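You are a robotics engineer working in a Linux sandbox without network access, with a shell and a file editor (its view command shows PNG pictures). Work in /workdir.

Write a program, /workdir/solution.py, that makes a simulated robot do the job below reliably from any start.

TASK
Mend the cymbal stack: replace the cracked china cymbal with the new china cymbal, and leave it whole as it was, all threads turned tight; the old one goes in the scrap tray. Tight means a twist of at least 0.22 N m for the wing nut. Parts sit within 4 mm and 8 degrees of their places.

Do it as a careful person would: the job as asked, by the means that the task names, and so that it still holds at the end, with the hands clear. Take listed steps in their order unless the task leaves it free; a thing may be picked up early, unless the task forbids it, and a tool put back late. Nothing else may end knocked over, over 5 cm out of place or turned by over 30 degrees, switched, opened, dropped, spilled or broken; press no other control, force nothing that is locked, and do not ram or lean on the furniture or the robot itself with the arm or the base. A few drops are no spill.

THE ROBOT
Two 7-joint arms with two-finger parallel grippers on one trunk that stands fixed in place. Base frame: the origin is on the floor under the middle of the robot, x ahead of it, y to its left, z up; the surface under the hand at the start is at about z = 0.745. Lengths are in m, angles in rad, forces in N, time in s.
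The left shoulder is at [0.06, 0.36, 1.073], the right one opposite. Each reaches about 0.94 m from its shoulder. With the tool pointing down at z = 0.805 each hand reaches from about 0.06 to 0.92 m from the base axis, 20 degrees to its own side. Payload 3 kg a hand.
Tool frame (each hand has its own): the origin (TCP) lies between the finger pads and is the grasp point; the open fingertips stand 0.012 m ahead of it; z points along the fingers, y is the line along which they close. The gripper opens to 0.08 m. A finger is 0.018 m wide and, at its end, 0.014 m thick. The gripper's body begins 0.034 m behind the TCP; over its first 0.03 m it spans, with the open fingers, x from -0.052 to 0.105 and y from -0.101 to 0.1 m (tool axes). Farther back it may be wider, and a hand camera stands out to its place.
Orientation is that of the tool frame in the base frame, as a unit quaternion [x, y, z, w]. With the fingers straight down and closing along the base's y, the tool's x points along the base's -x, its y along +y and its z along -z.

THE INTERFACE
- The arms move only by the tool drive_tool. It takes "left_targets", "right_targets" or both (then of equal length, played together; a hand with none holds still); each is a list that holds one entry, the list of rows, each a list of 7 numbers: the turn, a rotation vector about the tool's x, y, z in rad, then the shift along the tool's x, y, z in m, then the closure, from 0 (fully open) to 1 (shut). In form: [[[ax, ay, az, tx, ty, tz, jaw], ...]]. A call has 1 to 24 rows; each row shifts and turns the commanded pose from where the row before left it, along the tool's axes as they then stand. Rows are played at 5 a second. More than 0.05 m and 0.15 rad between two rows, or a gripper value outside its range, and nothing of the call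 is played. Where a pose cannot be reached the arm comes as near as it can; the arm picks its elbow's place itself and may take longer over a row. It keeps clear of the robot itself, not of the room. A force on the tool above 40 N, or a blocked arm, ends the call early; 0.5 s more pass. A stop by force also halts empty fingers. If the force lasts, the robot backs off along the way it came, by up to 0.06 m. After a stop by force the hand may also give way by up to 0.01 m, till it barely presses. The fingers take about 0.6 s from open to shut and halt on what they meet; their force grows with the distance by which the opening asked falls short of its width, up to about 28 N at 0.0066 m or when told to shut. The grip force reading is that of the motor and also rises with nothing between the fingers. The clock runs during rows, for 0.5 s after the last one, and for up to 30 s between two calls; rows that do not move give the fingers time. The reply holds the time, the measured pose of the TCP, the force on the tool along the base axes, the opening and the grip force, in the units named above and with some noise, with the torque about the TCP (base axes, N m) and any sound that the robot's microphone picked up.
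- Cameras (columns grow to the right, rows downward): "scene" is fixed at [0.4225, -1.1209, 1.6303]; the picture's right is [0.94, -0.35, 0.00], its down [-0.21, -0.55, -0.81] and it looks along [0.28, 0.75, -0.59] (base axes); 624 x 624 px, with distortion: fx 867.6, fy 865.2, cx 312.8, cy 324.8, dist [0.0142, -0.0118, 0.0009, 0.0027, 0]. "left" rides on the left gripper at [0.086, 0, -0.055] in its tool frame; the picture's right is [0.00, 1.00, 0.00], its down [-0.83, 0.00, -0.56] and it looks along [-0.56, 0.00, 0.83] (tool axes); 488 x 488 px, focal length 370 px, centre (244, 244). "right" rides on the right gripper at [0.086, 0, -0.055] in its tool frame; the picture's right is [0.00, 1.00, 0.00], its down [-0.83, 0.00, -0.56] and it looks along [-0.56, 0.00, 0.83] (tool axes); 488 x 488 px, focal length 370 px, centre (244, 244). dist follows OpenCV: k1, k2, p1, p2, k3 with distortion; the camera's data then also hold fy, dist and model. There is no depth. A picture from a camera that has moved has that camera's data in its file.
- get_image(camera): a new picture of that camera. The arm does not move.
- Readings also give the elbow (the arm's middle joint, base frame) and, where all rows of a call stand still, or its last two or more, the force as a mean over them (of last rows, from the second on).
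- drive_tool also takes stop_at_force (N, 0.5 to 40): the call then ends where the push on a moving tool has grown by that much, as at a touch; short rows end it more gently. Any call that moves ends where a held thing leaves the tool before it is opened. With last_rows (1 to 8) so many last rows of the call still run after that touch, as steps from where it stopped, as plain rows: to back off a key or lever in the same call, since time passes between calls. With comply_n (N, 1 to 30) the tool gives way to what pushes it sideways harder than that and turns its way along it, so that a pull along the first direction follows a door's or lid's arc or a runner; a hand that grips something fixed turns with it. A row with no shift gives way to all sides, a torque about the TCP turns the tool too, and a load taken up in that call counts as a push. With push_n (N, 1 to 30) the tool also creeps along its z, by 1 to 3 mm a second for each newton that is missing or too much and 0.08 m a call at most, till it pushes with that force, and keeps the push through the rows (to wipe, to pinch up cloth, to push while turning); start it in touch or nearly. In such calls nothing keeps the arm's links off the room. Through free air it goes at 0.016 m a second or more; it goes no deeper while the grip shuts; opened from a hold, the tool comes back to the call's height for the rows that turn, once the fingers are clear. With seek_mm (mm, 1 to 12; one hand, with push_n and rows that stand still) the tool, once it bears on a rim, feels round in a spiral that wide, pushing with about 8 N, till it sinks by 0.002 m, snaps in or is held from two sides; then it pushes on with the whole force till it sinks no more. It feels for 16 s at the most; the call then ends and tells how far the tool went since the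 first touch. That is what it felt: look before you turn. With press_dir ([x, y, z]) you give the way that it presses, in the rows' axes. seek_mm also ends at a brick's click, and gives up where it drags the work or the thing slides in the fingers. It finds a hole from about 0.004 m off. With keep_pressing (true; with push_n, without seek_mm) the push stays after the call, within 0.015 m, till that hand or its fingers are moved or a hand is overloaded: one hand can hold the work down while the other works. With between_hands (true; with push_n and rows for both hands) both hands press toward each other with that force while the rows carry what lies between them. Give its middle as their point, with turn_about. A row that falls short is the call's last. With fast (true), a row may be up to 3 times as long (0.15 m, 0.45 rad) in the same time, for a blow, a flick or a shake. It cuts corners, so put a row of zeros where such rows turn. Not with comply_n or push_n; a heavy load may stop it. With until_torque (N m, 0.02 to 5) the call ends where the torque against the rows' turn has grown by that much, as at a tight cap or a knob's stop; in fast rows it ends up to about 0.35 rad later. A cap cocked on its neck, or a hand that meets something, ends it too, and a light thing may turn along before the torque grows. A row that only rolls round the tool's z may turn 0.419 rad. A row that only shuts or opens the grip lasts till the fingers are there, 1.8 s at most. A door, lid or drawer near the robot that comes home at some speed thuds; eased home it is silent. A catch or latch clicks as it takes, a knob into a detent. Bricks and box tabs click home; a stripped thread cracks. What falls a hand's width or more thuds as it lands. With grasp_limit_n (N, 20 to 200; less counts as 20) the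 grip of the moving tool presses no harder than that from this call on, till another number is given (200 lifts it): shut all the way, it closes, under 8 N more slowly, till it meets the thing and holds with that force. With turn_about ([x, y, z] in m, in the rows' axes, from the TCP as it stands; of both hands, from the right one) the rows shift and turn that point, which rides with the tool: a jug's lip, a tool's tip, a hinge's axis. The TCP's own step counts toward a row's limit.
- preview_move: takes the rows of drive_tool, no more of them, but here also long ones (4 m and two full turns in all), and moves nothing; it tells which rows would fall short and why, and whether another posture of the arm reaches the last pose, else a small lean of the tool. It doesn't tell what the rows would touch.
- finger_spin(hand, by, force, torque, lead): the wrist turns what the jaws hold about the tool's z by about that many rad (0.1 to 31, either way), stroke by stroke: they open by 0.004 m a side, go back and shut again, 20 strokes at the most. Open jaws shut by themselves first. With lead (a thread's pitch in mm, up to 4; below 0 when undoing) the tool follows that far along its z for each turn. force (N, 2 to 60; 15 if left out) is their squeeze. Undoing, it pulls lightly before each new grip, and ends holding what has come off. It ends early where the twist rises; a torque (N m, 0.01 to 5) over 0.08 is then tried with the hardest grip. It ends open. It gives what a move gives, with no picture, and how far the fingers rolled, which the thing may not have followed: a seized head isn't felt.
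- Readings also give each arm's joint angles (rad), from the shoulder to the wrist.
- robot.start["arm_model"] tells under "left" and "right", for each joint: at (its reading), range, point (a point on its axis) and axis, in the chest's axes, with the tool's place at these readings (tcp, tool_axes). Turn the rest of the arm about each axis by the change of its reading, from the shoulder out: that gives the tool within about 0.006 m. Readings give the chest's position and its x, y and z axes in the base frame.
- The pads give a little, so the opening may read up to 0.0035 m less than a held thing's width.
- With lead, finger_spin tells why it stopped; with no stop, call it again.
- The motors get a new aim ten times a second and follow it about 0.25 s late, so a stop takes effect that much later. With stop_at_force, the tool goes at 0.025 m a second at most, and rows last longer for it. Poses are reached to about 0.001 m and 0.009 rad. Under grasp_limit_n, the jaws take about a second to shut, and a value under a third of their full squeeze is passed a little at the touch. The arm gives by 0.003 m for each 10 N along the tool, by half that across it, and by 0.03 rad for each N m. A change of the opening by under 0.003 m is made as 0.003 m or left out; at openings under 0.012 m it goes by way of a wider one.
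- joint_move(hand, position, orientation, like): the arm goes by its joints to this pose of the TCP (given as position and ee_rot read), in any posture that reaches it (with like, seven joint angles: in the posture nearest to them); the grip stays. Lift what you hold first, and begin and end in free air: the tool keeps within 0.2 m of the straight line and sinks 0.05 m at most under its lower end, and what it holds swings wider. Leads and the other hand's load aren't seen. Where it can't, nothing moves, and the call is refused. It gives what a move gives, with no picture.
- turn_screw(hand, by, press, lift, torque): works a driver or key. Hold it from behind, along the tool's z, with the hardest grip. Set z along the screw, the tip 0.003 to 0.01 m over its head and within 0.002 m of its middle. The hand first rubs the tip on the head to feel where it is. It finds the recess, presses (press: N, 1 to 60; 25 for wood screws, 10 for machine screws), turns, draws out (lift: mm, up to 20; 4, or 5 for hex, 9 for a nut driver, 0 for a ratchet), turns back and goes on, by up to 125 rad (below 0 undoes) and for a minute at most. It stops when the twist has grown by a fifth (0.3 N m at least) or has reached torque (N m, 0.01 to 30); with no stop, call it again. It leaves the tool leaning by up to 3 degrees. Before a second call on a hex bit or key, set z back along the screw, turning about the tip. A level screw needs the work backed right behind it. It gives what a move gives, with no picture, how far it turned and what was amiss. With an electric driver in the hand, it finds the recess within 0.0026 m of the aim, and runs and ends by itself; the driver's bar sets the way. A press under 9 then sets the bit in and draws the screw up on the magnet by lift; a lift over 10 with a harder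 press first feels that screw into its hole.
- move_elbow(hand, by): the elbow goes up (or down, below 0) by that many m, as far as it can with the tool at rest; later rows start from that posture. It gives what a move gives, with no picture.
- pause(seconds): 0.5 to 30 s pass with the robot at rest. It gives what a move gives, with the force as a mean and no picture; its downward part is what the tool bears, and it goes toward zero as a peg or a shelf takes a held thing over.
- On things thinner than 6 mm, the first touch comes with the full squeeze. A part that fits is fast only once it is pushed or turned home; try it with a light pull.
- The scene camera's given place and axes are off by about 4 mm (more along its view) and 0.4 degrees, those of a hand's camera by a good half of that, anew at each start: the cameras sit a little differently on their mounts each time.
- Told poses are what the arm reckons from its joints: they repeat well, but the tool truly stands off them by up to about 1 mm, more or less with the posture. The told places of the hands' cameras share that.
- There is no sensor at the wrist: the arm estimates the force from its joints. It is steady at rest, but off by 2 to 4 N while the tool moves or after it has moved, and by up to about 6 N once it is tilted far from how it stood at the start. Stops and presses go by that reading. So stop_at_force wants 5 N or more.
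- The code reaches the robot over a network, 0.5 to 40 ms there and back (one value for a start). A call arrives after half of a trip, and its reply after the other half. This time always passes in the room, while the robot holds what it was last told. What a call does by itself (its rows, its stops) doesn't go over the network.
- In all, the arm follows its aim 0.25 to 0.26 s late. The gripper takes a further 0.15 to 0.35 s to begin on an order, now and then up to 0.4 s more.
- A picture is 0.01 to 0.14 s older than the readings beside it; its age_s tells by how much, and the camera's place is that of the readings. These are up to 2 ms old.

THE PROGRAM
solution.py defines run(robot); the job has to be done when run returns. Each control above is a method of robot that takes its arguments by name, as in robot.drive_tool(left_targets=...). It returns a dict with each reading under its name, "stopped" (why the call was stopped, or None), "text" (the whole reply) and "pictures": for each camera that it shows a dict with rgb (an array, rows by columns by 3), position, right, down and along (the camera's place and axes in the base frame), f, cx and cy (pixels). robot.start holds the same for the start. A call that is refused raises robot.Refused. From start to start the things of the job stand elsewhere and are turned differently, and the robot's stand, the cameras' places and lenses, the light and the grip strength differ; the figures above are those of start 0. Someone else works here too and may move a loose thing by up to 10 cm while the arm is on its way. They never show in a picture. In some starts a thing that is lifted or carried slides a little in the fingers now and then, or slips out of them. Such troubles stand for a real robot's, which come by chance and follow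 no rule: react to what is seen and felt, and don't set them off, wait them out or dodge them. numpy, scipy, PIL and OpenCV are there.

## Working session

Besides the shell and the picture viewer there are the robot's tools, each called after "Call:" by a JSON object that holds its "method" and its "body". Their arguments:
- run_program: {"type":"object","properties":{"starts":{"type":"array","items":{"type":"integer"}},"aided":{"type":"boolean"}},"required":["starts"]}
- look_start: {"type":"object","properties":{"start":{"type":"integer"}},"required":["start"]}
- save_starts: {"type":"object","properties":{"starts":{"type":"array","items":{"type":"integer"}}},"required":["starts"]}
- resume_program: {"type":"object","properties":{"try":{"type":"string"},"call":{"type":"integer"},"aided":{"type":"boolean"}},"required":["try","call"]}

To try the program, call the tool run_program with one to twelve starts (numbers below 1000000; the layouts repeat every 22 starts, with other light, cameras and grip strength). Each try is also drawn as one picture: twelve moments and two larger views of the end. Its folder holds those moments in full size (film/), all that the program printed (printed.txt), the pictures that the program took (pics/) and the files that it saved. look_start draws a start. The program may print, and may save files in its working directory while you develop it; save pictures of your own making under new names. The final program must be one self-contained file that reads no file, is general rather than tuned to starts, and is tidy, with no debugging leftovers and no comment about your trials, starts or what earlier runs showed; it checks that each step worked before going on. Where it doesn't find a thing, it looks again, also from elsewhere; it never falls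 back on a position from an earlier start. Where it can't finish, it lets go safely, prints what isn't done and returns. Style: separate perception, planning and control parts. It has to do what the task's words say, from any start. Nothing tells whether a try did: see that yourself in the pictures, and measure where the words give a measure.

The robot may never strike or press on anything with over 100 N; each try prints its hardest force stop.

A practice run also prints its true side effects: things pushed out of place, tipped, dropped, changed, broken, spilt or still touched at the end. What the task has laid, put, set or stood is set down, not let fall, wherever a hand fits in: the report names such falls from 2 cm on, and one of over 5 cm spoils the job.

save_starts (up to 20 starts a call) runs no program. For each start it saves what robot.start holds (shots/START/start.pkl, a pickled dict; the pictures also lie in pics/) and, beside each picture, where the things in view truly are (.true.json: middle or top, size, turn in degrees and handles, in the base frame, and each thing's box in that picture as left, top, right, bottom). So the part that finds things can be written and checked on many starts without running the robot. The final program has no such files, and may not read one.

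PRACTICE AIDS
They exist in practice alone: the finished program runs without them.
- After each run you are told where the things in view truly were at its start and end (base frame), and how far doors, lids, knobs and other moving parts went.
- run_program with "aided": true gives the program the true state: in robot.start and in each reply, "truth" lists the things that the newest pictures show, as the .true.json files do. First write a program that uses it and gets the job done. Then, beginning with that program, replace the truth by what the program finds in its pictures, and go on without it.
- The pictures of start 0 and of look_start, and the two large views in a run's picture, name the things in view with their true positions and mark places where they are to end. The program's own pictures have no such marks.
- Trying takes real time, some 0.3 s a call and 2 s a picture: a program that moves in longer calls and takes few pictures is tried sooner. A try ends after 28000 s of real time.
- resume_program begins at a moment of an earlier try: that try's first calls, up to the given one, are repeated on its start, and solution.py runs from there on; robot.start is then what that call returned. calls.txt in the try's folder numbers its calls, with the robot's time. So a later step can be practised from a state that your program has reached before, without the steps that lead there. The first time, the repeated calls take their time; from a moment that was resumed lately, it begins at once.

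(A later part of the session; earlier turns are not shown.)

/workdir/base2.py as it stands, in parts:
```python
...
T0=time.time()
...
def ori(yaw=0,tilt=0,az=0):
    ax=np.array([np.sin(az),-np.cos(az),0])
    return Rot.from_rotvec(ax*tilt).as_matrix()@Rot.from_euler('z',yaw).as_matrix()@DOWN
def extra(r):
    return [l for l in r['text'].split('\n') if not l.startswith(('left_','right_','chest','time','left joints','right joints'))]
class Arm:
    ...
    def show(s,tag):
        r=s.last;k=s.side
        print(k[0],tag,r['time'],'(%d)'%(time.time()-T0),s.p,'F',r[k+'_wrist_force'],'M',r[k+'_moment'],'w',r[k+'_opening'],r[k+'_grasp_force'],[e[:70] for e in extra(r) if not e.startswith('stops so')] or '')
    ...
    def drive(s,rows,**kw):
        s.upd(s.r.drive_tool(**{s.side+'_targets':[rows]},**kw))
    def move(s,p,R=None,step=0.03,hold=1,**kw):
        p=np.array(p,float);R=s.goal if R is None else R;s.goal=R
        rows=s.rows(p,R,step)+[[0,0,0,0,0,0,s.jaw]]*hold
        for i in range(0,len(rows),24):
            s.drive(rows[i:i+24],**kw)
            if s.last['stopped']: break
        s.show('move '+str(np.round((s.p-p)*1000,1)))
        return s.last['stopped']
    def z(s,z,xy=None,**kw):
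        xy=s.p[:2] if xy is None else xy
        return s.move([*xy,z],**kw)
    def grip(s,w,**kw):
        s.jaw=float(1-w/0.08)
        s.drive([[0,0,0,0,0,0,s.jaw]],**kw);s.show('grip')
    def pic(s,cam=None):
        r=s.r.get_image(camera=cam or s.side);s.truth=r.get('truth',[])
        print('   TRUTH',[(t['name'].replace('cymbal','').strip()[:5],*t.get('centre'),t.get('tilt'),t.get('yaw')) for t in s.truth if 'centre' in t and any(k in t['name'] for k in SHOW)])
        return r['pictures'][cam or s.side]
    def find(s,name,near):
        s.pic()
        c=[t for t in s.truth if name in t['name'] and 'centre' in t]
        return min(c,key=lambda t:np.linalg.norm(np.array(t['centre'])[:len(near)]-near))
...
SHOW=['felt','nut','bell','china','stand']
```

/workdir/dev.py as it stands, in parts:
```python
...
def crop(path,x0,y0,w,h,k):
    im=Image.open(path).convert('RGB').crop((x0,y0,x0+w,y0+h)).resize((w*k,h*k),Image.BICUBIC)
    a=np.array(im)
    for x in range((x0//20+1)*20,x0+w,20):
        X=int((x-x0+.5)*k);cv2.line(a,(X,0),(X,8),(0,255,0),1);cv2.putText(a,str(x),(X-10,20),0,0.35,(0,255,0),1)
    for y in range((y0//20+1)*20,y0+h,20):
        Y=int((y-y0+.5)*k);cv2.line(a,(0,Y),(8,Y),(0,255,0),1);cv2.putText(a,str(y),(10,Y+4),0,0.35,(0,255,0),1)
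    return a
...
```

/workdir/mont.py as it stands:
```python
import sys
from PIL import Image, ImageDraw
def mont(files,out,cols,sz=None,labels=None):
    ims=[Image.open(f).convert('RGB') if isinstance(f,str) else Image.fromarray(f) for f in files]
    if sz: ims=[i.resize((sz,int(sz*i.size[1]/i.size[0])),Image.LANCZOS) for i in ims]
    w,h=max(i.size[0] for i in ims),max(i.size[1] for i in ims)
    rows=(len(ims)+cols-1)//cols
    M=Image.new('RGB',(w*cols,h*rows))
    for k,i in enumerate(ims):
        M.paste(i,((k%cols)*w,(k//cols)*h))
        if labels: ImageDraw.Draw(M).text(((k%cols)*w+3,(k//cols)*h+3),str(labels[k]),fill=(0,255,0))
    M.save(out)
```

```bash
cd /workdir; head -16 runs/011_start2/printed.txt | cut -c1-140; tail -2 runs/011_start2/calls.txt; cat base2.py > solution.py; cat >> solution.py <<'E'
def run(robot):
    L=Arm(robot,'left');L.jaw=1
    S=np.array([0.835,0.195]);SHOW[:]=['nut','stand','new']
    def yaw(): return np.degrees(np.arctan2(-L.R[1,0],-L.R[0,0]))
    def roll(a,dz,n=8,hold=0,**kw):
        L.drive([[0,0,a/n,0,0,dz/n,L.jaw]]*n+[[0,0,0,0,0,0,L.jaw]]*hold,**kw);L.show('roll %.1f'%yaw())
    for i in range(9):
        roll(0.08,0.0,n=1,hold=3)
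        if i%3==2:L.pic()
    L.grip(0.058);roll(0,0,n=1,hold=3);L.pic()
    roll(-np.pi,0,hold=2);L.grip(0);roll(0,0,n=1,hold=3)
    for i in range(12):
        roll(0.1,0.0,n=1,hold=3)
        if i%3==2:L.pic()
E
```

```text
[0.014, 1.117, 0.396, 0.881, -0.386, 1.197, -2.813] 179.19752204465047
l move [-0.1  0.5  0.5] 618.5 (284) [0.8349 0.1955 0.872 ] F [-0.1, -0.4, 1.6] M [0.23, 0.16, 0.03] w 0.0699 0.1 
l move [-0.7 -0.5  1. ] 622.0 (287) [0.8343 0.1945 0.8725] F [1.0, 0.8, 2.1] M [0.14, 0.17, 0.06] w 0.0699 0.1 
l move [ 0.3  0.4 -0.6] 625.3 (289) [0.8353 0.1954 0.8709] F [1.3, -0.9, 1.3] M [0.3, 0.24, -0.09] w 0.0699 0.1 
l grip 626.8 (292) [0.8349 0.1954 0.8708] F [-1.0, -0.9, 0.8] M [0.4, 0.29, -0.02] w 0.0138 44.2 
   TRUTH [('wing ', 0.835, 0.195, 0.864, 0, 86.0), ('table', 0.835, 0.195, 0.81, 0, -90.0)]
l roll 74.6 628.1 (297) [0.8351 0.1954 0.8707] F [1.8, 0.1, 1.0] M [0.36, 0.27, 0.03] w 0.0138 44.5 
l roll 63.0 629.4 (303) [0.8352 0.1954 0.8707] F [1.7, -0.1, 1.0] M [0.25, 0.19, -0.08] w 0.0138 43.9 
l roll 51.3 630.7 (307) [0.8354 0.1953 0.8707] F [1.5, -0.1, 0.9] M [0.14, 0.26, 0.08] w 0.0138 43.8 
   TRUTH [('wing ', 0.835, 0.195, 0.864, 0, 52.0), ('table', 0.835, 0.195, 0.81, 0, -90.0)]
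l roll 40.1 632.0 (312) [0.8355 0.1952 0.8706] F [1.4, -0.5, 0.0] M [0.1, 0.39, -0.07] w 0.0138 43.9 
l roll 28.8 633.4 (317) [0.8355 0.1951 0.8706] F [4.9, -1.8, 1.0] M [0.1, 0.25, 0.12] w 0.0138 44.1 
l roll 17.1 634.7 (322) [0.8355 0.195  0.8705] F [4.0, -1.6, 1.0] M [0.14, 0.27, 0.08] w 0.0138 43.7 
   TRUTH [('wing ', 0.835, 0.195, 0.864, 0, 18.0), ('table', 0.835, 0.195, 0.81, 0, -90.0)]
l roll 5.8 636.0 (327) [0.8355 0.1948 0.8705] F [6.6, -1.9, 1.9] M [0.2, 0.56, 0.0] w 0.0138 44.3 
l roll -5.8 637.3 (332) [0.8355 0.1947 0.8705] F [4.7, -1.4, 0.1] M [0.07, 0.2, 0.01] w 0.0138 44.0 
280 658.2 s drive_tool
281 658.2 s get_image
```

Call:
{"method": "resume_program", "body": {"try": "011_start2", "call": 281, "aided": true}}

```text
start 2: the program ran to its end; ended at 696 s after 34 calls; force stops 0; side effects: cs nut is still touched; picture: runs/012_start2/film.png
truly, at the start (base frame, m): cymbal felt middle [0.835, 0.195, 0.845], turned -90.0 degrees; new china cymbal middle [0.86, -0.05, 0.796], turned -90.0 degrees; small bell cymbal middle [0.835, 0.195, 0.823], turned -90.0 degrees; wing nut middle [0.835, 0.195, 0.865], turned -90.0 degrees; cracked china cymbal middle [0.835, 0.195, 0.801], turned -90.0 degrees; scrap top [0.915, -0.277, 0.758], turned -90.0 degrees
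truly, at the end (base frame, m): cymbal felt middle [0.835, 0.197, 0.843], turned -92.0 degrees; new china cymbal middle [0.834, 0.196, 0.799], turned -92.0 degrees; small bell cymbal middle [0.835, 0.197, 0.822], turned -92.0 degrees; wing nut middle [0.835, 0.196, 0.863], turned 94.0 degrees; cracked china cymbal middle [0.917, -0.277, 0.773], turned -102.0 degrees; scrap top [0.915, -0.277, 0.758], turned -90.0 degrees; table cymbal stand middle [0.835, 0.196, 0.81], turned -91.0 degrees; cymbal kit board middle [0.9, -0.05, 0.783], turned -90.0 degrees; yellow band t-shirt middle [1.012, 0.458, 0.78], its own corners (two of the hem, then the upper outer ends) [[1.054, 0.484, 0.746], [1.015, 0.447, 0.746], [0.899, 0.485, 0.746], [0.982, 0.494, 0.746]], the middle of its top edge [0.98, 0.479, 0.803], 16% lying open; scrap tray middle [0.915, -0.277, 0.766], turned -90.0 degrees
 -92.0), ('wing ', 0.835, 0.196, 0.863, 0, 132.0), ('table', 0.835, 0.196, 0.81, 0, -91.0)]
l grip 673.3 (175) [0.8358 0.1955 0.8702] F [1.8, -0.5, 1.8] M [0.09, 0.42, 0.02] w 0.0578 0.0 
l roll 129.4 674.6 (175) [0.8354 0.1957 0.8694] F [1.9, -0.3, 1.7] M [0.07, 0.42, 0.02] w 0.0578 0.1 
   TRUTH [('new c', 0.834, 0.196, 0.799, 0, -92.0), ('wing ', 0.835, 0.196, 0.864, 0, 132.0), ('table', 0.835, 0.196, 0.81, 0, -91.0)]
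l roll -50.3 677.1 (177) [0.8352 0.1959 0.8715] F [1.7, -1.2, 1.5] M [0.18, 0.31, 0.0] w 0.0578 0.1 
l grip 678.6 (180) [0.835  0.1958 0.8714] F [1.8, -1.7, 1.2] M [0.1, 0.36, 0.03] w 0.0138 43.7 
l roll -50.2 679.9 (184) [0.835  0.1958 0.8714] F [0.8, -1.8, 1.2] M [0.12, 0.33, 0.03] w 0.0138 44.1 
l roll -55.9 681.2 (188) [0.835  0.196  0.8714] F [1.7, -0.4, 1.1] M [0.18, 0.21, 0.27] w 0.014 44.0 
l roll -61.5 682.5 (192) [0.835  0.1961 0.8714] F [1.4, -0.1, 1.5] M [0.12, 0.16, 0.24] w 0.014 44.1 
l roll -67.3 683.8 (196) [0.8353 0.1957 0.8715] F [2.9, -2.0, 0.2] M [0.21, 0.22, 0.06] w 0.0143 43.5 
   TRUTH [('new c', 0.834, 0.196, 0.799, 0, -92.0), ('wing ', 0.835, 0.196, 0.863, 0, 126.0), ('table', 0.835, 0.196, 0.81, 0, -91.0)]
l roll -73.2 685.1 (200) [0.8353 0.1957 0.8714] F [3.6, -1.1, 0.5] M [0.26, 0.31, 0.08] w 0.0143 44.5 
l roll -78.9 686.5 (204) [0.8353 0.1957 0.8714] F [2.9, -0.3, 1.0] M [0.19, 0.44, 0.03] w 0.0143 44.4 
l roll -84.5 687.8 (207) [0.8353 0.1958 0.8714] F [3.0, 1.5, 1.5] M [0.02, 0.13, 0.12] w 0.0146 44.3 
   TRUTH [('new c', 0.834, 0.196, 0.799, 0, -92.0), ('wing ', 0.835, 0.196, 0.863, 0, 115.0), ('table', 0.835, 0.196, 0.81, 0, -91.0)]
l roll -90.3 689.1 (212) [0.8354 0.1961 0.8714] F [2.0, 0.0, 1.0] M [0.21, 0.34, 0.02] w 0.0146 44.5 
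l roll -95.9 690.4 (215) [0.8354 0.1958 0.8713] F [-0.5, -1.2, 0.9] M [0.33, 0.2, 0.13] w 0.0146 44.3 
l roll -101.4 691.7 (219) [0.8354 0.1957 0.8714] F [1.0, -0.1, 1.5] M [0.27, 0.53, 0.38] w 0.0146 44.2 
   TRUTH [('new c', 0.834, 0.196, 0.799, 0, -92.0), ('wing ', 0.835, 0.196, 0.863, 0, 110.0), ('table', 0.835, 0.196, 0.81, 0, -91.0)]
l roll -106.8 693.0 (223) [0.8354 0.1955 0.8715] F [3.1, -0.5, 1.3] M [0.27, 0.43, 0.64] w 0.0146 44.0 
l roll -112.6 694.3 (227) [0.8354 0.1955 0.8714] F [3.4, -0.1, 2.9] M [0.16, 0.44, 0.46] w 0.0146 44.1 
l roll -118.4 695.6 (231) [0.8354 0.1954 0.8715] F [0.1, -0.5, 4.0] M [0.14, 0.36, 0.49] w 0.0146 44.3 
   TRUTH [('new c', 0.834, 0.196, 0.799, 0, -92.0), ('wing ', 0.835, 0.196, 0.863, 1, 94.0), ('table', 0.835, 0.196, 0.81, 0, -91.0)]
```

```bash
cd /workdir; head -14 runs/012_start2/printed.txt | cut -c1-140; python3 -c "
from mont import *
import glob
f=sorted(glob.glob('runs/012_start2/pics/*.png'))
f=[x for x in f if '000_' not in x]
from dev import crop
mont([crop(x,124,280,240,200,2) for x in f[-8:]],'m1.png',4,None,[x[-14:] for x in f[-8:]])"
```

```text
l roll 166.6 659.6 (126) [0.8346 0.1953 0.8701] F [-1.1, -2.1, 1.4] M [0.27, 0.37, 0.27] w 0.0138 43.5 
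l roll 161.9 660.9 (130) [0.8347 0.1953 0.87  ] F [-1.7, -2.5, 0.9] M [0.35, 0.34, 0.13] w 0.0138 43.6 
l roll 157.4 662.2 (134) [0.8349 0.1953 0.8701] F [-2.2, -2.5, 1.3] M [0.07, 0.28, 0.22] w 0.0138 43.2 
   TRUTH [('new c', 0.834, 0.196, 0.799, 0, -91.0), ('wing ', 0.835, 0.196, 0.863, 0, 162.0), ('table', 0.835, 0.196, 0.81, 0, -90.0)]
l roll 152.7 663.5 (139) [0.8351 0.1956 0.8699] F [-2.0, -2.2, 0.2] M [0.28, 0.33, -0.01] w 0.0138 44.0 
l roll 148.0 665.5 (147) [0.8351 0.1956 0.87  ] F [-1.1, -0.4, -0.6] M [0.15, 0.37, 0.08] w 0.0138 44.1 
l roll 143.2 666.9 (152) [0.8352 0.1957 0.87  ] F [-2.8, -1.6, 0.3] M [0.2, 0.24, 0.07] w 0.0138 43.9 
   TRUTH [('new c', 0.834, 0.196, 0.8, 0, -91.0), ('wing ', 0.835, 0.196, 0.863, 0, 146.0), ('table', 0.835, 0.196, 0.81, 0, -91.0)]
l roll 138.7 668.2 (158) [0.8352 0.1957 0.87  ] F [-2.7, 0.0, -0.1] M [0.03, 0.2, 0.16] w 0.0138 44.1 
l roll 134.5 669.5 (164) [0.8353 0.1957 0.87  ] F [1.6, 0.0, -1.0] M [0.22, 0.28, 0.04] w 0.0138 44.1 
l roll 129.8 670.8 (170) [0.8353 0.1957 0.87  ] F [-2.2, 0.4, -2.7] M [-0.03, 0.24, 0.04] w 0.0138 43.9 
   TRUTH [('new c', 0.834, 0.196, 0.8, 0, -92.0), ('wing ', 0.835, 0.196, 0.863, 0, 132.0), ('table', 0.835, 0.196, 0.81, 0, -91.0)]
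l grip 673.3 (175) [0.8358 0.1955 0.8702] F [1.8, -0.5, 1.8] M [0.09, 0.42, 0.02] w 0.0578 0.0 
l roll 129.4 674.6 (175) [0.8354 0.1957 0.8694] F [1.9, -0.3, 1.7] M [0.07, 0.42, 0.02] w 0.0578 0.1 
```

View /workdir/m1.png

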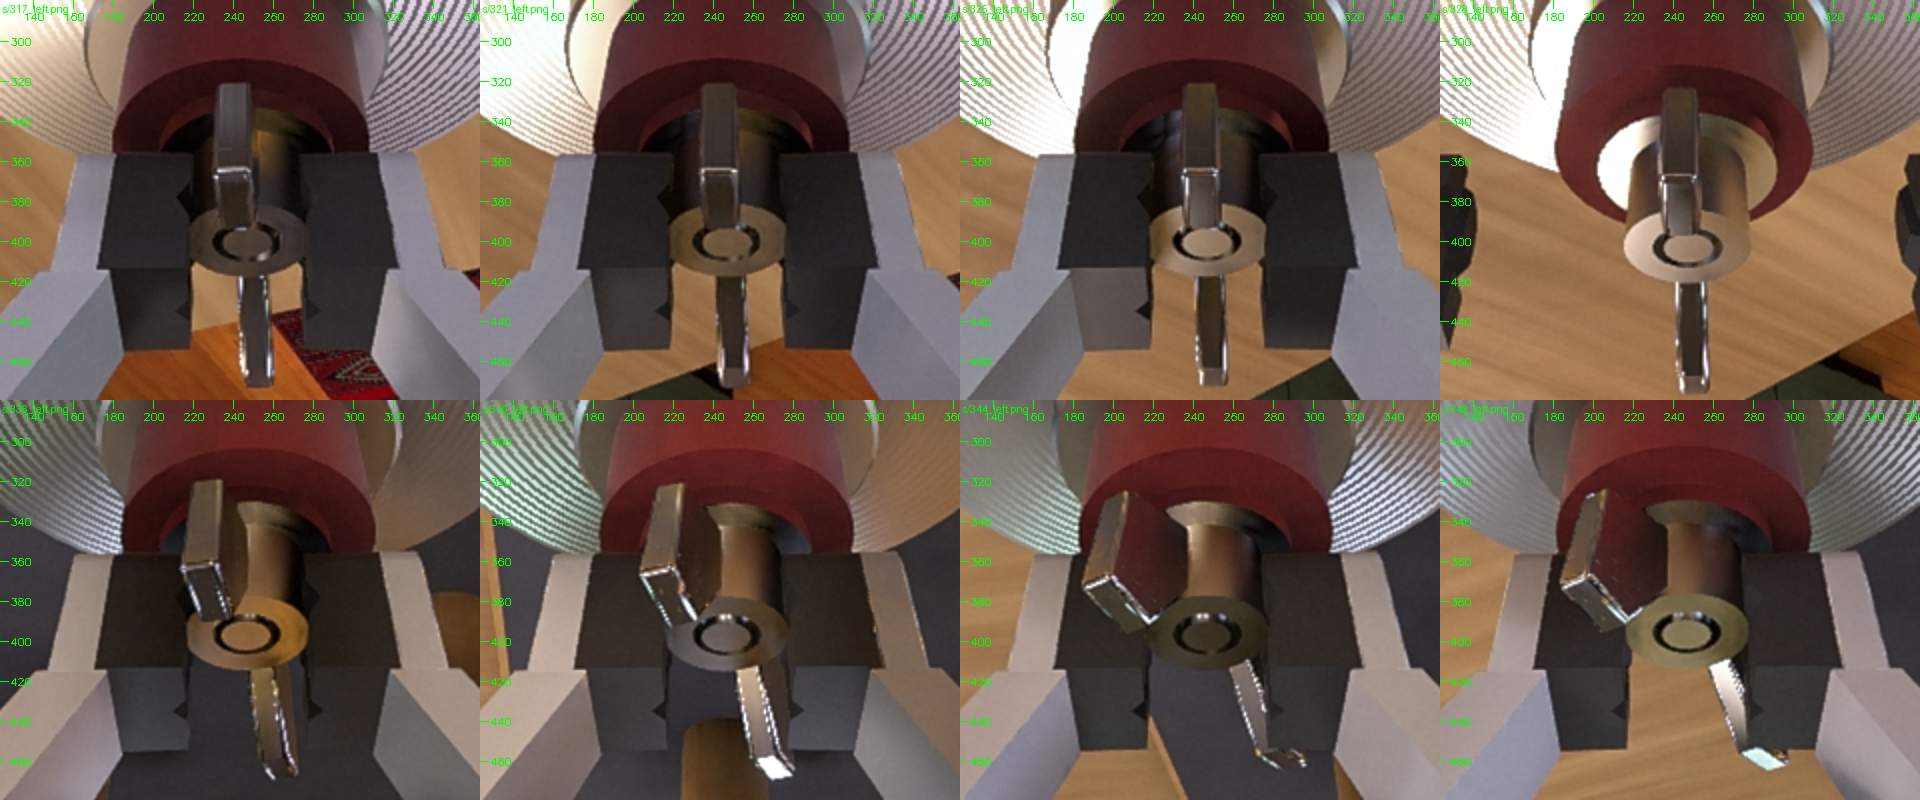

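```bash
cd /workdir; cat base2.py > solution.py; cat >> solution.py <<'E'
def run(robot):
    L=Arm(robot,'left');L.jaw=1-0.07/0.08
    S=np.array([0.835,0.195]);SHOW[:]=['nut','stand']
    def yaw(): return np.degrees(np.arctan2(-L.R[1,0],-L.R[0,0]))
    def roll(a,dz,n=8,hold=0,**kw):
        L.drive([[0,0,a/n,0,0,dz/n,L.jaw]]*n+[[0,0,0,0,0,0,L.jaw]]*hold,**kw)
        print('yaw %.1f'%yaw(),'Mz',L.last['left_moment'][2],L.last['left_wrist_force'],L.w,[e[:60] for e in extra(L.last)] or '')
    L.move([*S,0.871],ori(-np.pi/2));L.move([*S,0.871],ori(0));L.move([*S,0.871],ori(np.radians(52)))
    L.grip(0);L.pic()
    for i in range(17):
        roll(0.3,0.00006,n=2,hold=2)
        if i%4==3:L.pic()
    L.grip(0.058);roll(-np.pi,0);L.move([*S,0.870],L.R);L.grip(0)
    for i in range(18):
        roll(0.2,0.00004,n=2,hold=2)
        if i%3==2:L.pic()
E
```

```text
(no output)
```

Call:
{"method": "resume_program", "body": {"try": "010_start2", "call": 244, "aided": true}}

```text
start 2: the program ran to its end; ended at 678 s after 54 calls; force stops 0; side effects: cs nut is still touched; picture: runs/013_start2/film.png
truly, at the start (base frame, m): cymbal felt middle [0.835, 0.195, 0.845], turned -90.0 degrees; new china cymbal middle [0.86, -0.05, 0.796], turned -90.0 degrees; small bell cymbal middle [0.835, 0.195, 0.823], turned -90.0 degrees; wing nut middle [0.835, 0.195, 0.865], turned -90.0 degrees; cracked china cymbal middle [0.835, 0.195, 0.801], turned -90.0 degrees; scrap top [0.915, -0.277, 0.758], turned -90.0 degrees
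truly, at the end (base frame, m): cymbal felt middle [0.834, 0.196, 0.843], turned -109.0 degrees; new china cymbal middle [0.833, 0.196, 0.799], turned -108.0 degrees; small bell cymbal middle [0.835, 0.197, 0.822], turned -108.0 degrees; wing nut middle [0.834, 0.195, 0.863], turned -29.0 degrees; cracked china cymbal middle [0.916, -0.277, 0.773], turned -102.0 degrees; scrap top [0.915, -0.277, 0.758], turned -90.0 degrees; table cymbal stand middle [0.834, 0.195, 0.81], turned -107.0 degrees; cymbal kit board middle [0.9, -0.05, 0.783], turned -90.0 degrees; yellow band t-shirt middle [1.012, 0.458, 0.78], its own corners (two of the hem, then the upper outer ends) [[1.054, 0.484, 0.746], [1.015, 0.447, 0.746], [0.899, 0.485, 0.746], [0.982, 0.494, 0.746]], the middle of its top edge [0.98, 0.479, 0.803], 16% lying open; scrap tray middle [0.915, -0.277, 0.766], turned -90.0 degrees
 0.0146 
   TRUTH [('wing ', 0.835, 0.195, 0.864, 0, -56.0), ('table', 0.835, 0.195, 0.81, 0, -90.0)]
yaw -102.7 Mz -0.09 [2.3, -0.8, -0.1] 0.0146 
yaw -119.8 Mz -0.07 [1.5, -0.7, -2.4] 0.0146 
yaw -137.0 Mz -0.07 [2.4, -0.9, -2.2] 0.0146 
yaw -154.2 Mz 0.01 [1.9, -1.0, -1.7] 0.0146 
   TRUTH [('wing ', 0.835, 0.195, 0.864, 0, -124.0), ('table', 0.835, 0.195, 0.81, 0, -90.0)]
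yaw -171.4 Mz 0.01 [1.2, -0.1, -2.3] 0.0146 
yaw 171.4 Mz -0.02 [1.1, 0.8, -4.0] 0.0146 
yaw 154.2 Mz 0.01 [1.5, 0.5, -2.5] 0.0146 
yaw 137.1 Mz -0.09 [1.0, 1.1, -2.5] 0.0146 
   TRUTH [('wing ', 0.835, 0.195, 0.863, 0, 167.0), ('table', 0.835, 0.195, 0.81, 0, -90.0)]
yaw 121.3 Mz -0.06 [-0.1, -2.5, -6.1] 0.0146 
l grip 651.6 (115) [0.8346 0.1945 0.8692] F [1.3, -0.2, 0.5] M [0.22, 0.34, -0.1] w 0.0583 0.1 
yaw -58.2 Mz -0.03 [1.8, 0.4, 0.5] 0.0583 
l move [-0.5 -0.3 -0.3] 654.6 (117) [0.8345 0.1947 0.8697] F [1.9, 0.1, -0.2] M [0.09, 0.36, 0.05] w 0.0583 0.0 
l grip 655.9 (119) [0.8348 0.1948 0.8696] F [3.9, 0.4, 0.0] M [0.17, 0.23, 0.04] w 0.0146 44.3 
yaw -69.9 Mz 0.22 [1.6, -1.4, 1.2] 0.0146 
yaw -81.6 Mz 0.08 [3.5, -2.3, 0.9] 0.0146 
yaw -92.3 Mz 0.45 [2.4, -1.4, -0.9] 0.0146 
   TRUTH [('wing ', 0.835, 0.195, 0.863, 0, 119.0), ('table', 0.835, 0.195, 0.81, 0, -92.0)]
yaw -103.6 Mz 0.52 [1.6, -0.5, 2.1] 0.0146 
yaw -115.5 Mz 0.5 [2.6, -0.2, 2.7] 0.0146 
yaw -126.1 Mz 0.71 [3.2, -0.8, 2.1] 0.0149 
   TRUTH [('wing ', 0.835, 0.195, 0.863, 0, 86.0), ('table', 0.835, 0.195, 0.81, 0, -95.0)]
yaw -137.5 Mz 0.98 [2.4, 0.1, 0.3] 0.0149 
yaw -149.4 Mz 0.82 [2.1, 0.5, 1.3] 0.0146 
yaw -160.7 Mz 0.78 [-0.4, 0.0, 2.4] 0.0149 
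   TRUTH [('wing ', 0.835, 0.195, 0.863, 1, 52.0), ('table', 0.834, 0.195, 0.81, 0, -99.0)]
yaw -172.9 Mz 0.32 [0.9, 0.2, 2.6] 0.0146 
yaw 176.2 Mz 0.73 [-0.9, 0.8, 2.5] 0.0146 
yaw 164.8 Mz 0.7 [0.0, 0.4, 1.1] 0.0149 
   TRUTH [('wing ', 0.835, 0.196, 0.863, 0, 17.0), ('table', 0.835, 0.196, 0.81, 0, -103.0)]
yaw 153.1 Mz 0.39 [1.6, 1.5, -0.1] 0.0146 
yaw 141.5 Mz 0.24 [4.9, 0.6, 1.5] 0.0146 
yaw 129.7 Mz 0.27 [1.8, 1.7, 1.4] 0.0146 
   TRUTH [('wing ', 0.834, 0.195, 0.863, 1, -19.0), ('table', 0.834, 0.195, 0.81, 0, -106.0)]
yaw 120.4 Mz 0.26 [4.7, -0.7, 2.3] 0.0146 
yaw 120.3 Mz 0.37 [6.0, 1.0, 2.6] 0.0146 ['left hand out of reach, approached as far as the arm can: ro']
yaw 120.3 Mz 0.37 [5.8, 0.2, 2.3] 0.0146 ['left hand out of reach, approached as far as the arm can: ro']
   TRUTH [('wing ', 0.834, 0.195, 0.863, 1, -29.0), ('table', 0.834, 0.195, 0.81, 0, -107.0)]
```

```bash
cd /workdir; cut -c1-130 runs/013_start2/printed.txt
```

```text
l move [-1.1  0.2  0.1] 618.5 (2) [0.8339 0.1952 0.8711] F [-0.3, -0.1, 1.7] M [0.2, 0.19, 0.04] w 0.0699 0.1 
l move [0.7 0.  0. ] 622.0 (5) [0.8357 0.195  0.871 ] F [1.1, 1.0, 2.2] M [0.08, 0.09, 0.04] w 0.0699 0.1 
l move [ 0.2 -0.4 -0.5] 624.3 (6) [0.8352 0.1946 0.8705] F [0.8, -0.3, 0.5] M [0.2, 0.05, -0.01] w 0.0699 0.1 
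l grip 625.8 (9) [0.835  0.1948 0.8706] F [0.0, 0.3, 0.3] M [0.21, 0.04, -0.02] w 0.0146 43.7 
   TRUTH [('wing ', 0.835, 0.195, 0.864, 0, 82.0), ('table', 0.835, 0.195, 0.81, 0, -90.0)]
yaw 34.8 Mz 0.0 [1.9, 0.0, 1.0] 0.0146 
yaw 17.7 Mz -0.03 [0.2, -1.0, 1.0] 0.0146 
yaw 0.3 Mz 0.09 [1.6, 0.0, 0.6] 0.0146 
yaw -16.7 Mz 0.09 [-0.3, 0.4, 0.7] 0.0146 
   TRUTH [('wing ', 0.835, 0.195, 0.864, 0, 13.0), ('table', 0.835, 0.195, 0.81, 0, -90.0)]
yaw -34.1 Mz -0.07 [1.8, -0.1, 1.7] 0.0146 
yaw -51.3 Mz 0.14 [1.8, -0.4, 0.1] 0.0146 
yaw -68.4 Mz 0.04 [1.6, -0.4, 1.5] 0.0146 
yaw -85.5 Mz -0.1 [0.5, 0.0, 1.2] 0.0146 
   TRUTH [('wing ', 0.835, 0.195, 0.864, 0, -56.0), ('table', 0.835, 0.195, 0.81, 0, -90.0)]
yaw -102.7 Mz -0.09 [2.3, -0.8, -0.1] 0.0146 
yaw -119.8 Mz -0.07 [1.5, -0.7, -2.4] 0.0146 
yaw -137.0 Mz -0.07 [2.4, -0.9, -2.2] 0.0146 
yaw -154.2 Mz 0.01 [1.9, -1.0, -1.7] 0.0146 
   TRUTH [('wing ', 0.835, 0.195, 0.864, 0, -124.0), ('table', 0.835, 0.195, 0.81, 0, -90.0)]
yaw -171.4 Mz 0.01 [1.2, -0.1, -2.3] 0.0146 
yaw 171.4 Mz -0.02 [1.1, 0.8, -4.0] 0.0146 
yaw 154.2 Mz 0.01 [1.5, 0.5, -2.5] 0.0146 
yaw 137.1 Mz -0.09 [1.0, 1.1, -2.5] 0.0146 
   TRUTH [('wing ', 0.835, 0.195, 0.863, 0, 167.0), ('table', 0.835, 0.195, 0.81, 0, -90.0)]
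yaw 121.3 Mz -0.06 [-0.1, -2.5, -6.1] 0.0146 
l grip 651.6 (115) [0.8346 0.1945 0.8692] F [1.3, -0.2, 0.5] M [0.22, 0.34, -0.1] w 0.0583 0.1 
yaw -58.2 Mz -0.03 [1.8, 0.4, 0.5] 0.0583 
l move [-0.5 -0.3 -0.3] 654.6 (117) [0.8345 0.1947 0.8697] F [1.9, 0.1, -0.2] M [0.09, 0.36, 0.05] w 0.0583 0.0 
l grip 655.9 (119) [0.8348 0.1948 0.8696] F [3.9, 0.4, 0.0] M [0.17, 0.23, 0.04] w 0.0146 44.3 
yaw -69.9 Mz 0.22 [1.6, -1.4, 1.2] 0.0146 
yaw -81.6 Mz 0.08 [3.5, -2.3, 0.9] 0.0146 
yaw -92.3 Mz 0.45 [2.4, -1.4, -0.9] 0.0146 
   TRUTH [('wing ', 0.835, 0.195, 0.863, 0, 119.0), ('table', 0.835, 0.195, 0.81, 0, -92.0)]
yaw -103.6 Mz 0.52 [1.6, -0.5, 2.1] 0.0146 
yaw -115.5 Mz 0.5 [2.6, -0.2, 2.7] 0.0146 
yaw -126.1 Mz 0.71 [3.2, -0.8, 2.1] 0.0149 
   TRUTH [('wing ', 0.835, 0.195, 0.863, 0, 86.0), ('table', 0.835, 0.195, 0.81, 0, -95.0)]
yaw -137.5 Mz 0.98 [2.4, 0.1, 0.3] 0.0149 
yaw -149.4 Mz 0.82 [2.1, 0.5, 1.3] 0.0146 
yaw -160.7 Mz 0.78 [-0.4, 0.0, 2.4] 0.0149 
   TRUTH [('wing ', 0.835, 0.195, 0.863, 1, 52.0), ('table', 0.834, 0.195, 0.81, 0, -99.0)]
yaw -172.9 Mz 0.32 [0.9, 0.2, 2.6] 0.0146 
yaw 176.2 Mz 0.73 [-0.9, 0.8, 2.5] 0.0146 
yaw 164.8 Mz 0.7 [0.0, 0.4, 1.1] 0.0149 
   TRUTH [('wing ', 0.835, 0.196, 0.863, 0, 17.0), ('table', 0.835, 0.196, 0.81, 0, -103.0)]
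yaw 153.1 Mz 0.39 [1.6, 1.5, -0.1] 0.0146 
yaw 141.5 Mz 0.24 [4.9, 0.6, 1.5] 0.0146 
yaw 129.7 Mz 0.27 [1.8, 1.7, 1.4] 0.0146 
   TRUTH [('wing ', 0.834, 0.195, 0.863, 1, -19.0), ('table', 0.834, 0.195, 0.81, 0, -106.0)]
yaw 120.4 Mz 0.26 [4.7, -0.7, 2.3] 0.0146 
yaw 120.3 Mz 0.37 [6.0, 1.0, 2.6] 0.0146 ['left hand out of reach, approached as far as the arm can: ro']
yaw 120.3 Mz 0.37 [5.8, 0.2, 2.3] 0.0146 ['left hand out of reach, approached as far as the arm can: ro']
   TRUTH [('wing ', 0.834, 0.195, 0.863, 1, -29.0), ('table', 0.834, 0.195, 0.81, 0, -107.0)]
```

```bash
cd /workdir; cat base2.py > solution.py; cat >> solution.py <<'E'
def run(robot):
    L=Arm(robot,'left');R=Arm(robot,'right');TL=0.6
    SHOW[:]=['nut','new','tray']
    def mv(A,*a,**k):
        for i in range(3):
            st=A.move(*a,**k)
            if not(st and 'held thing' in st): break
            A.pic()
        return st
    L.move([0.62,0.22,1.05],ori(0),step=0.045);L.pic()
    R.move([0.62,-0.28,1.05],ori(0),step=0.045);R.pic()
    R.move(R.p,ori(1.6));R.move([0.74,-0.25,1.05],ori(np.pi,TL));R.pic();print(R.last['right_joint angles'])
    L.move(L.p,ori(-1.6));L.move([0.74,0.15,1.05],ori(-np.pi,TL));L.pic();print(L.last['left_joint angles'])
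    S=np.array(L.find('nut',[0,0])['centre'][:2])
    L.move([*S,0.92]);S=np.array(L.find('nut',[0,0])['centre'][:2])
    L.move([*S,0.90],ori(-np.pi));L.pic();L.move([*S,0.90],ori(-np.pi/2));L.pic();L.z(0.872,S);L.grip(0);L.pic();L.grip(0.08);L.z(0.95)
    L.move([0.6,0.3,0.98])
    N=np.array(R.find('new',[0,0])['centre'][:2])
    az=np.arctan2(N[1]+0.36,N[0]-0.06);d=0.004*np.array([np.cos(az),np.sin(az)])
    R.move([*N,0.87],ori(az+np.pi,TL,az));N=np.array(R.find('new',[0,0])['centre'][:2]);print(R.last['right_joint angles'])
    R.move([*(N-d),0.84]);R.z(0.8135,N-d,step=0.005,stop_at_force=6);R.grip(0);R.pic()
    H=S+[-0.165,-0.14]
    mv(R,[*(N-d),0.86],step=0.01);R.pic()
    mv(R,[*H,0.86]);R.pic();print(R.last['right_joint angles'])
    mv(R,[H[0],-0.2,0.80]);R.pic()
    mv(R,[*H,0.80]);R.pic()
    mv(R,[*H,0.765],step=0.004,stop_at_force=5);R.grip(0.08);R.z(0.95);R.pic()
    mv(R,[H[0],-0.2,0.95]);mv(R,[*H,0.85]);R.pic()
    print(time.time()-T0,T0)
E
```

```text
(no output)
```

Call:
{"method": "run_program", "body": {"starts": [3,4,5,6,7,8,9,10,11,12,13,14], "aided": true}}

```text
start 3: the program ran to its end; ended at 58 s after 45 calls; force stops 0; side effects: none; picture: runs/014_start3/film.png
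truly, at the start (base frame, m): cymbal felt middle [0.785, 0.145, 0.845], turned -90.0 degrees; new china cymbal middle [0.81, -0.1, 0.796], turned -90.0 degrees; small bell cymbal middle [0.785, 0.145, 0.823], turned -90.0 degrees; wing nut middle [0.785, 0.145, 0.865], turned -90.0 degrees; cracked china cymbal middle [0.785, 0.145, 0.801], turned -90.0 degrees; scrap top [0.865, -0.327, 0.758], turned -90.0 degrees; cymbal kit board middle [0.85, -0.1, 0.783], turned -90.0 degrees; table cymbal stand middle [0.785, 0.145, 0.81], turned -90.0 degrees; scrap tray middle [0.865, -0.327, 0.766], turned -90.0 degrees
truly, at the end (base frame, m): cymbal felt middle [0.785, 0.145, 0.845], turned -90.0 degrees; new china cymbal middle [0.624, 0.007, 0.76], turned -90.0 degrees; small bell cymbal middle [0.785, 0.145, 0.823], turned -90.0 degrees; wing nut middle [0.785, 0.145, 0.865], turned -90.0 degrees; cracked china cymbal middle [0.785, 0.145, 0.801], turned -90.0 degrees; scrap top [0.865, -0.327, 0.758], turned -90.0 degrees; table cymbal stand middle [0.785, 0.145, 0.81], turned -90.0 degrees; cymbal kit board middle [0.85, -0.1, 0.783], turned -90.0 degrees; scrap tray middle [0.865, -0.327, 0.766], turned -90.0 degrees; yellow band t-shirt middle [0.962, 0.408, 0.78], its own corners (two of the hem, then the upper outer ends) [[1.004, 0.434, 0.746], [0.964, 0.397, 0.746], [0.849, 0.435, 0.746], [0.932, 0.444, 0.746]], the middle of its top edge [0.93, 0.429, 0.803], 16% lying open
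5, 0.865, 0, -90.0), ('scrap', 0.865, -0.327, 0.766, 0, -90.0)]
[0.154, 0.846, 0.176, 1.566, -0.469, 0.157, -2.806]
r move [ 0.4  0.3 -0.3] 36.0 (35) [ 0.8066 -0.101   0.8397] F [2.7, 0.2, -0.1] M [-0.08, 0.31, 0.1] w 0.08 0.1 
r move [0.5 0.1 0.5] 37.9 (37) [ 0.8067 -0.1012  0.814 ] F [1.5, 2.5, -0.6] M [-0.16, 0.15, -0.05] w 0.08 0.0 
r grip 39.5 (40) [ 0.8061 -0.1017  0.8132] F [2.2, 1.7, -1.6] M [-0.09, 0.19, -0.03] w 0.0494 37.6 
   TRUTH [('new c', 0.81, -0.1, 0.796, 0, -90.0), ('wing ', 0.785, 0.145, 0.865, 0, -90.0), ('scrap', 0.865, -0.327, 0.766, 0, -90.0)]
r move [0.3 0.  0.4] 41.3 (43) [ 0.8065 -0.1013  0.8604] F [3.1, 2.2, -0.7] M [-0.26, 0.4, -0.12] w 0.0494 37.9 
   TRUTH [('new c', 0.81, -0.1, 0.843, 0, -90.0), ('wing ', 0.785, 0.145, 0.865, 0, -90.0), ('scrap', 0.865, -0.327, 0.766, 0, -90.0)]
r move [-0.2 -0.3 -0.4] 43.6 (46) [0.6198 0.0047 0.8596] F [2.6, 0.4, -3.0] M [0.16, 0.25, 0.09] w 0.0494 38.0 
   TRUTH [('new c', 0.623, 0.006, 0.842, 0, -90.0), ('wing ', 0.785, 0.145, 0.865, 0, -90.0), ('scrap', 0.865, -0.327, 0.766, 0, -90.0)]
[0.904, 0.606, -0.405, 2.089, -0.524, -0.113, -2.306]
r move [-0.2 -0.2  0. ] 45.9 (49) [ 0.6198 -0.2002  0.8   ] F [2.4, 2.0, -3.2] M [-0.05, 0.27, 0.09] w 0.0494 38.1 
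   TRUTH [('new c', 0.623, -0.199, 0.782, 0, -90.0), ('wing ', 0.785, 0.145, 0.865, 0, -90.0), ('scrap', 0.865, -0.327, 0.766, 0, -90.0)]
r move [ 1.   1.2 -0.1] 48.1 (52) [0.621  0.0062 0.7999] F [4.0, 1.3, -2.6] M [0.0, 0.36, -0.03] w 0.0494 38.4 
   TRUTH [('new c', 0.624, 0.007, 0.782, 0, -90.0), ('wing ', 0.785, 0.145, 0.865, 0, -90.0), ('scrap', 0.865, -0.327, 0.766, 0, -90.0)]
r move [ 0.6 -0.2 12.9] 50.2 (55) [0.6206 0.0048 0.7779] F [2.1, 0.0, -1.3] M [-0.13, 0.21, 0.04] w 0.0494 37.9 ['stopped in row 8 (right hand): the force on the tool changed by as muc']
r grip 51.4 (56) [0.6205 0.0051 0.7779] F [3.2, -0.7, -0.1] M [0.03, 0.37, 0.09] w 0.08 0.1 
r move [-0.8 -0.8 -0.3] 53.3 (57) [0.6197 0.0043 0.9497] F [2.9, 0.3, -0.2] M [0.04, 0.34, 0.03] w 0.08 0.1 
   TRUTH [('new c', 0.624, 0.007, 0.76, 0, -90.0), ('wing ', 0.785, 0.145, 0.865, 0, -90.0)]
r move [0.6 0.4 0.4] 55.4 (59) [ 0.6206 -0.1996  0.9504] F [3.1, 0.8, -1.9] M [0.13, 0.4, 0.0] w 0.08 0.0 
r move [-0.8 -0.3 -0.1] 57.7 (61) [0.6192 0.0047 0.8499] F [1.9, 1.6, 1.2] M [-0.14, 0.27, -0.08] w 0.08 0.1 
   TRUTH [('new c', 0.624, 0.007, 0.76, 0, -90.0), ('wing ', 0.785, 0.145, 0.865, 0, -90.0), ('scrap', 0.865, -0.327, 0.766, 0, -90.0)]
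61.44384574890137 1798566943.9821634

start 4: the program ran to its end; ended at 56 s after 45 calls; force stops 0; side effects: none; picture: runs/014_start4/film.png
truly, at the start (base frame, m): cymbal felt middle [0.785, 0.095, 0.845], turned -90.0 degrees; new china cymbal middle [0.81, -0.15, 0.796], turned -90.0 degrees; small bell cymbal middle [0.785, 0.095, 0.823], turned -90.0 degrees; wing nut middle [0.785, 0.095, 0.865], turned -90.0 degrees; cracked china cymbal middle [0.785, 0.095, 0.801], turned -90.0 degrees; scrap top [0.865, -0.377, 0.758], turned -90.0 degrees; cymbal kit board middle [0.85, -0.15, 0.783], turned -90.0 degrees; scrap tray middle [0.865, -0.377, 0.766], turned -90.0 degrees; table cymbal stand middle [0.785, 0.095, 0.81], turned -90.0 degrees
truly, at the end (base frame, m): cymbal felt middle [0.785, 0.095, 0.845], turned -90.0 degrees; new china cymbal middle [0.626, -0.043, 0.76], turned -91.0 degrees; small bell cymbal middle [0.785, 0.095, 0.823], turned -90.0 degrees; wing nut middle [0.785, 0.095, 0.865], turned -90.0 degrees; cracked china cymbal middle [0.785, 0.095, 0.801], turned -90.0 degrees; scrap top [0.865, -0.377, 0.758], turned -90.0 degrees; table cymbal stand middle [0.785, 0.095, 0.81], turned -90.0 degrees; cymbal kit board middle [0.85, -0.15, 0.783], turned -90.0 degrees; yellow band t-shirt middle [0.962, 0.358, 0.78], its own corners (two of the hem, then the upper outer ends) [[1.004, 0.384, 0.746], [0.964, 0.347, 0.746], [0.849, 0.385, 0.746], [0.932, 0.394, 0.746]], the middle of its top edge [0.93, 0.379, 0.803], 16% lying open; scrap tray middle [0.865, -0.377, 0.766], turned -90.0 degrees
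, 0, -90.0)]
[0.08, 0.806, 0.173, 1.641, -0.518, 0.119, -2.752]
r move [ 0.6 -0.   0. ] 35.1 (32) [ 0.8067 -0.1511  0.84  ] F [-0.2, -0.4, -0.1] M [-0.07, 0.12, 0.1] w 0.0799 0.1 
r move [-0.2 -0.6 -0.3] 37.0 (33) [ 0.8059 -0.1517  0.8132] F [0.2, -0.4, -0.5] M [-0.1, 0.12, 0.08] w 0.0799 0.0 
r grip 38.6 (37) [ 0.8058 -0.1516  0.8132] F [-0.2, -0.1, -0.6] M [-0.12, 0.13, 0.08] w 0.0496 37.3 
   TRUTH [('new c', 0.81, -0.151, 0.796, 0, -90.0), ('wing ', 0.785, 0.095, 0.865, 0, -90.0), ('scrap', 0.865, -0.377, 0.766, 0, -90.0)]
r move [ 0.1  0.7 -0.4] 40.4 (40) [ 0.8062 -0.1504  0.8596] F [0.4, -0.5, -3.2] M [0.1, 0.09, -0.05] w 0.0496 36.9 
   TRUTH [('new c', 0.81, -0.15, 0.843, 0, -90.0), ('wing ', 0.785, 0.095, 0.865, 0, -90.0), ('scrap', 0.865, -0.377, 0.766, 0, -90.0)]
r move [0.1 0.7 1.4] 42.7 (43) [ 0.6201 -0.0443  0.8614] F [0.3, -0.8, -2.5] M [0.02, 0.06, 0.05] w 0.0496 36.7 
   TRUTH [('new c', 0.624, -0.043, 0.844, 1, -90.0), ('wing ', 0.785, 0.095, 0.865, 0, -90.0), ('scrap', 0.865, -0.377, 0.766, 0, -90.0)]
[0.887, 0.562, -0.469, 2.164, -0.644, -0.148, -2.19]
r move [ 0.1 -0.8  0. ] 44.6 (46) [ 0.6201 -0.2008  0.8   ] F [-0.7, 0.2, -3.1] M [-0.06, 0.14, -0.03] w 0.0486 33.8 
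   TRUTH [('new c', 0.626, -0.199, 0.778, 1, -91.0), ('wing ', 0.785, 0.095, 0.865, 0, -90.0), ('scrap', 0.865, -0.377, 0.766, 0, -90.0)]
r move [0.8 0.8 0. ] 46.5 (49) [ 0.6208 -0.0442  0.8   ] F [0.7, -0.3, -2.7] M [-0.11, 0.06, -0.01] w 0.0486 33.9 
   TRUTH [('new c', 0.627, -0.043, 0.778, 1, -91.0), ('wing ', 0.785, 0.095, 0.865, 0, -90.0), ('scrap', 0.865, -0.377, 0.766, 0, -90.0)]
r move [-0.9 -0.3 22.2] 48.0 (52) [ 0.6191 -0.0453  0.7872] F [-3.6, -1.6, -1.4] M [-0.1, 0.05, -0.05] w 0.0486 33.8 ['stopped in row 5 (right hand): the force on the tool changed by as muc']
r grip 49.6 (55) [ 0.6195 -0.0454  0.7873] F [-0.3, 0.3, -0.4] M [-0.16, 0.04, 0.02] w 0.0797 0.1 
r move [0.7 0.7 0.8] 51.5 (56) [ 0.6202 -0.0447  0.9508] F [-0.6, 0.3, -1.5] M [-0.08, -0.12, -0.06] w 0.0797 0.0 
   TRUTH [('new c', 0.626, -0.043, 0.76, 0, -91.0), ('wing ', 0.785, 0.095, 0.865, 0, -90.0)]
r move [-0.6  0.1 -0.6] 53.4 (58) [ 0.6194 -0.1999  0.9494] F [-0.2, 0.6, 0.0] M [-0.08, 0.05, -0.05] w 0.0797 0.1 
r move [0.7 0.8 1. ] 55.5 (60) [ 0.6207 -0.0442  0.851 ] F [-0.3, -0.6, -0.7] M [0.0, -0.07, 0.1] w 0.0797 0.1 
   TRUTH [('new c', 0.626, -0.043, 0.76, 0, -91.0), ('wing ', 0.785, 0.095, 0.865, 0, -90.0), ('scrap', 0.865, -0.377, 0.766, 0, -90.0)]
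60.95702528953552 1798566925.9313812

start 5: the program ran to its end; ended at 57 s after 45 calls; force stops 0; side effects: none; picture: runs/014_start5/film.png
truly, at the start (base frame, m): cymbal felt middle [0.785, 0.145, 0.845], turned -90.0 degrees; new china cymbal middle [0.81, -0.1, 0.796], turned -90.0 degrees; small bell cymbal middle [0.785, 0.145, 0.823], turned -90.0 degrees; wing nut middle [0.785, 0.145, 0.865], turned -90.0 degrees; cracked china cymbal middle [0.785, 0.145, 0.801], turned -90.0 degrees; scrap top [0.865, -0.327, 0.758], turned -90.0 degrees; scrap tray middle [0.865, -0.327, 0.766], turned -90.0 degrees; cymbal kit board middle [0.85, -0.1, 0.783], turned -90.0 degrees
truly, at the end (base frame, m): cymbal felt middle [0.785, 0.145, 0.845], turned -90.0 degrees; new china cymbal middle [0.624, 0.006, 0.76], turned -91.0 degrees; small bell cymbal middle [0.785, 0.145, 0.823], turned -90.0 degrees; wing nut middle [0.785, 0.145, 0.865], turned -90.0 degrees; cracked china cymbal middle [0.785, 0.145, 0.801], turned -90.0 degrees; scrap top [0.865, -0.327, 0.758], turned -90.0 degrees; table cymbal stand middle [0.785, 0.145, 0.81], turned -90.0 degrees; cymbal kit board middle [0.85, -0.1, 0.783], turned -90.0 degrees; scrap tray middle [0.865, -0.327, 0.766], turned -90.0 degrees; yellow band t-shirt middle [0.962, 0.408, 0.78], its own corners (two of the hem, then the upper outer ends) [[1.004, 0.434, 0.746], [0.964, 0.397, 0.746], [0.849, 0.435, 0.746], [0.932, 0.444, 0.746]], the middle of its top edge [0.93, 0.429, 0.803], 16% lying open
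90.0), ('scrap', 0.865, -0.327, 0.766, 0, -90.0)]
[0.108, 0.857, 0.22, 1.553, -0.597, 0.169, -2.712]
r move [0.4 0.3 0.6] 35.1 (35) [ 0.8066 -0.101   0.8406] F [2.4, 0.5, 2.5] M [-0.06, 0.38, -0.13] w 0.0801 0.1 
r move [0.1 0.3 0.3] 37.1 (36) [ 0.8063 -0.101   0.8138] F [1.4, 1.6, 1.2] M [0.01, 0.05, -0.09] w 0.0801 0.0 
r grip 38.9 (39) [ 0.8064 -0.1017  0.8133] F [0.3, 0.1, 1.0] M [0.13, 0.2, -0.09] w 0.0496 25.8 
   TRUTH [('new c', 0.81, -0.1, 0.796, 0, -90.0), ('wing ', 0.785, 0.145, 0.865, 0, -90.0), ('scrap', 0.865, -0.327, 0.766, 0, -90.0)]
r move [-0.3  0.1  0. ] 40.7 (42) [ 0.8059 -0.1012  0.86  ] F [-0.1, 0.2, -1.3] M [0.07, -0.13, -0.17] w 0.0496 26.0 
   TRUTH [('new c', 0.81, -0.1, 0.843, 0, -91.0), ('wing ', 0.785, 0.145, 0.865, 0, -90.0), ('scrap', 0.865, -0.327, 0.766, 0, -90.0)]
r move [-1.1 -1.1 -0.7] 43.1 (45) [0.6189 0.0039 0.8593] F [1.0, -0.9, -0.3] M [0.21, 0.26, 0.13] w 0.0496 26.2 
   TRUTH [('new c', 0.623, 0.005, 0.842, 1, -90.0), ('wing ', 0.785, 0.145, 0.865, 0, -90.0), ('scrap', 0.865, -0.327, 0.766, 0, -90.0)]
[0.873, 0.6, -0.398, 2.066, -0.71, -0.103, -2.147]
r move [ 0.7 -0.2  0.3] 45.4 (48) [ 0.6207 -0.2002  0.8003] F [1.8, 0.5, -0.3] M [-0.04, 0.24, -0.1] w 0.0496 26.1 
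   TRUTH [('new c', 0.624, -0.199, 0.783, 0, -90.0), ('wing ', 0.785, 0.145, 0.865, 0, -90.0), ('scrap', 0.865, -0.327, 0.766, 0, -90.0)]
r move [-0.7  0.6  0.2] 47.6 (50) [0.6193 0.0056 0.8002] F [1.0, -0.8, -1.2] M [0.13, 0.18, 0.01] w 0.0496 26.4 
   TRUTH [('new c', 0.623, 0.007, 0.783, 0, -90.0), ('wing ', 0.785, 0.145, 0.865, 0, -90.0), ('scrap', 0.865, -0.327, 0.766, 0, -90.0)]
r move [ 0.9  0.2 12.6] 49.7 (53) [0.6209 0.0052 0.7776] F [0.4, -1.1, 0.5] M [0.07, 0.15, 0.09] w 0.0496 26.1 ['stopped in row 8 (right hand): the force on the tool changed by as muc']
r grip 50.9 (54) [0.6205 0.0051 0.7776] F [0.1, -1.6, 1.8] M [0.26, 0.15, 0.13] w 0.0801 0.2 
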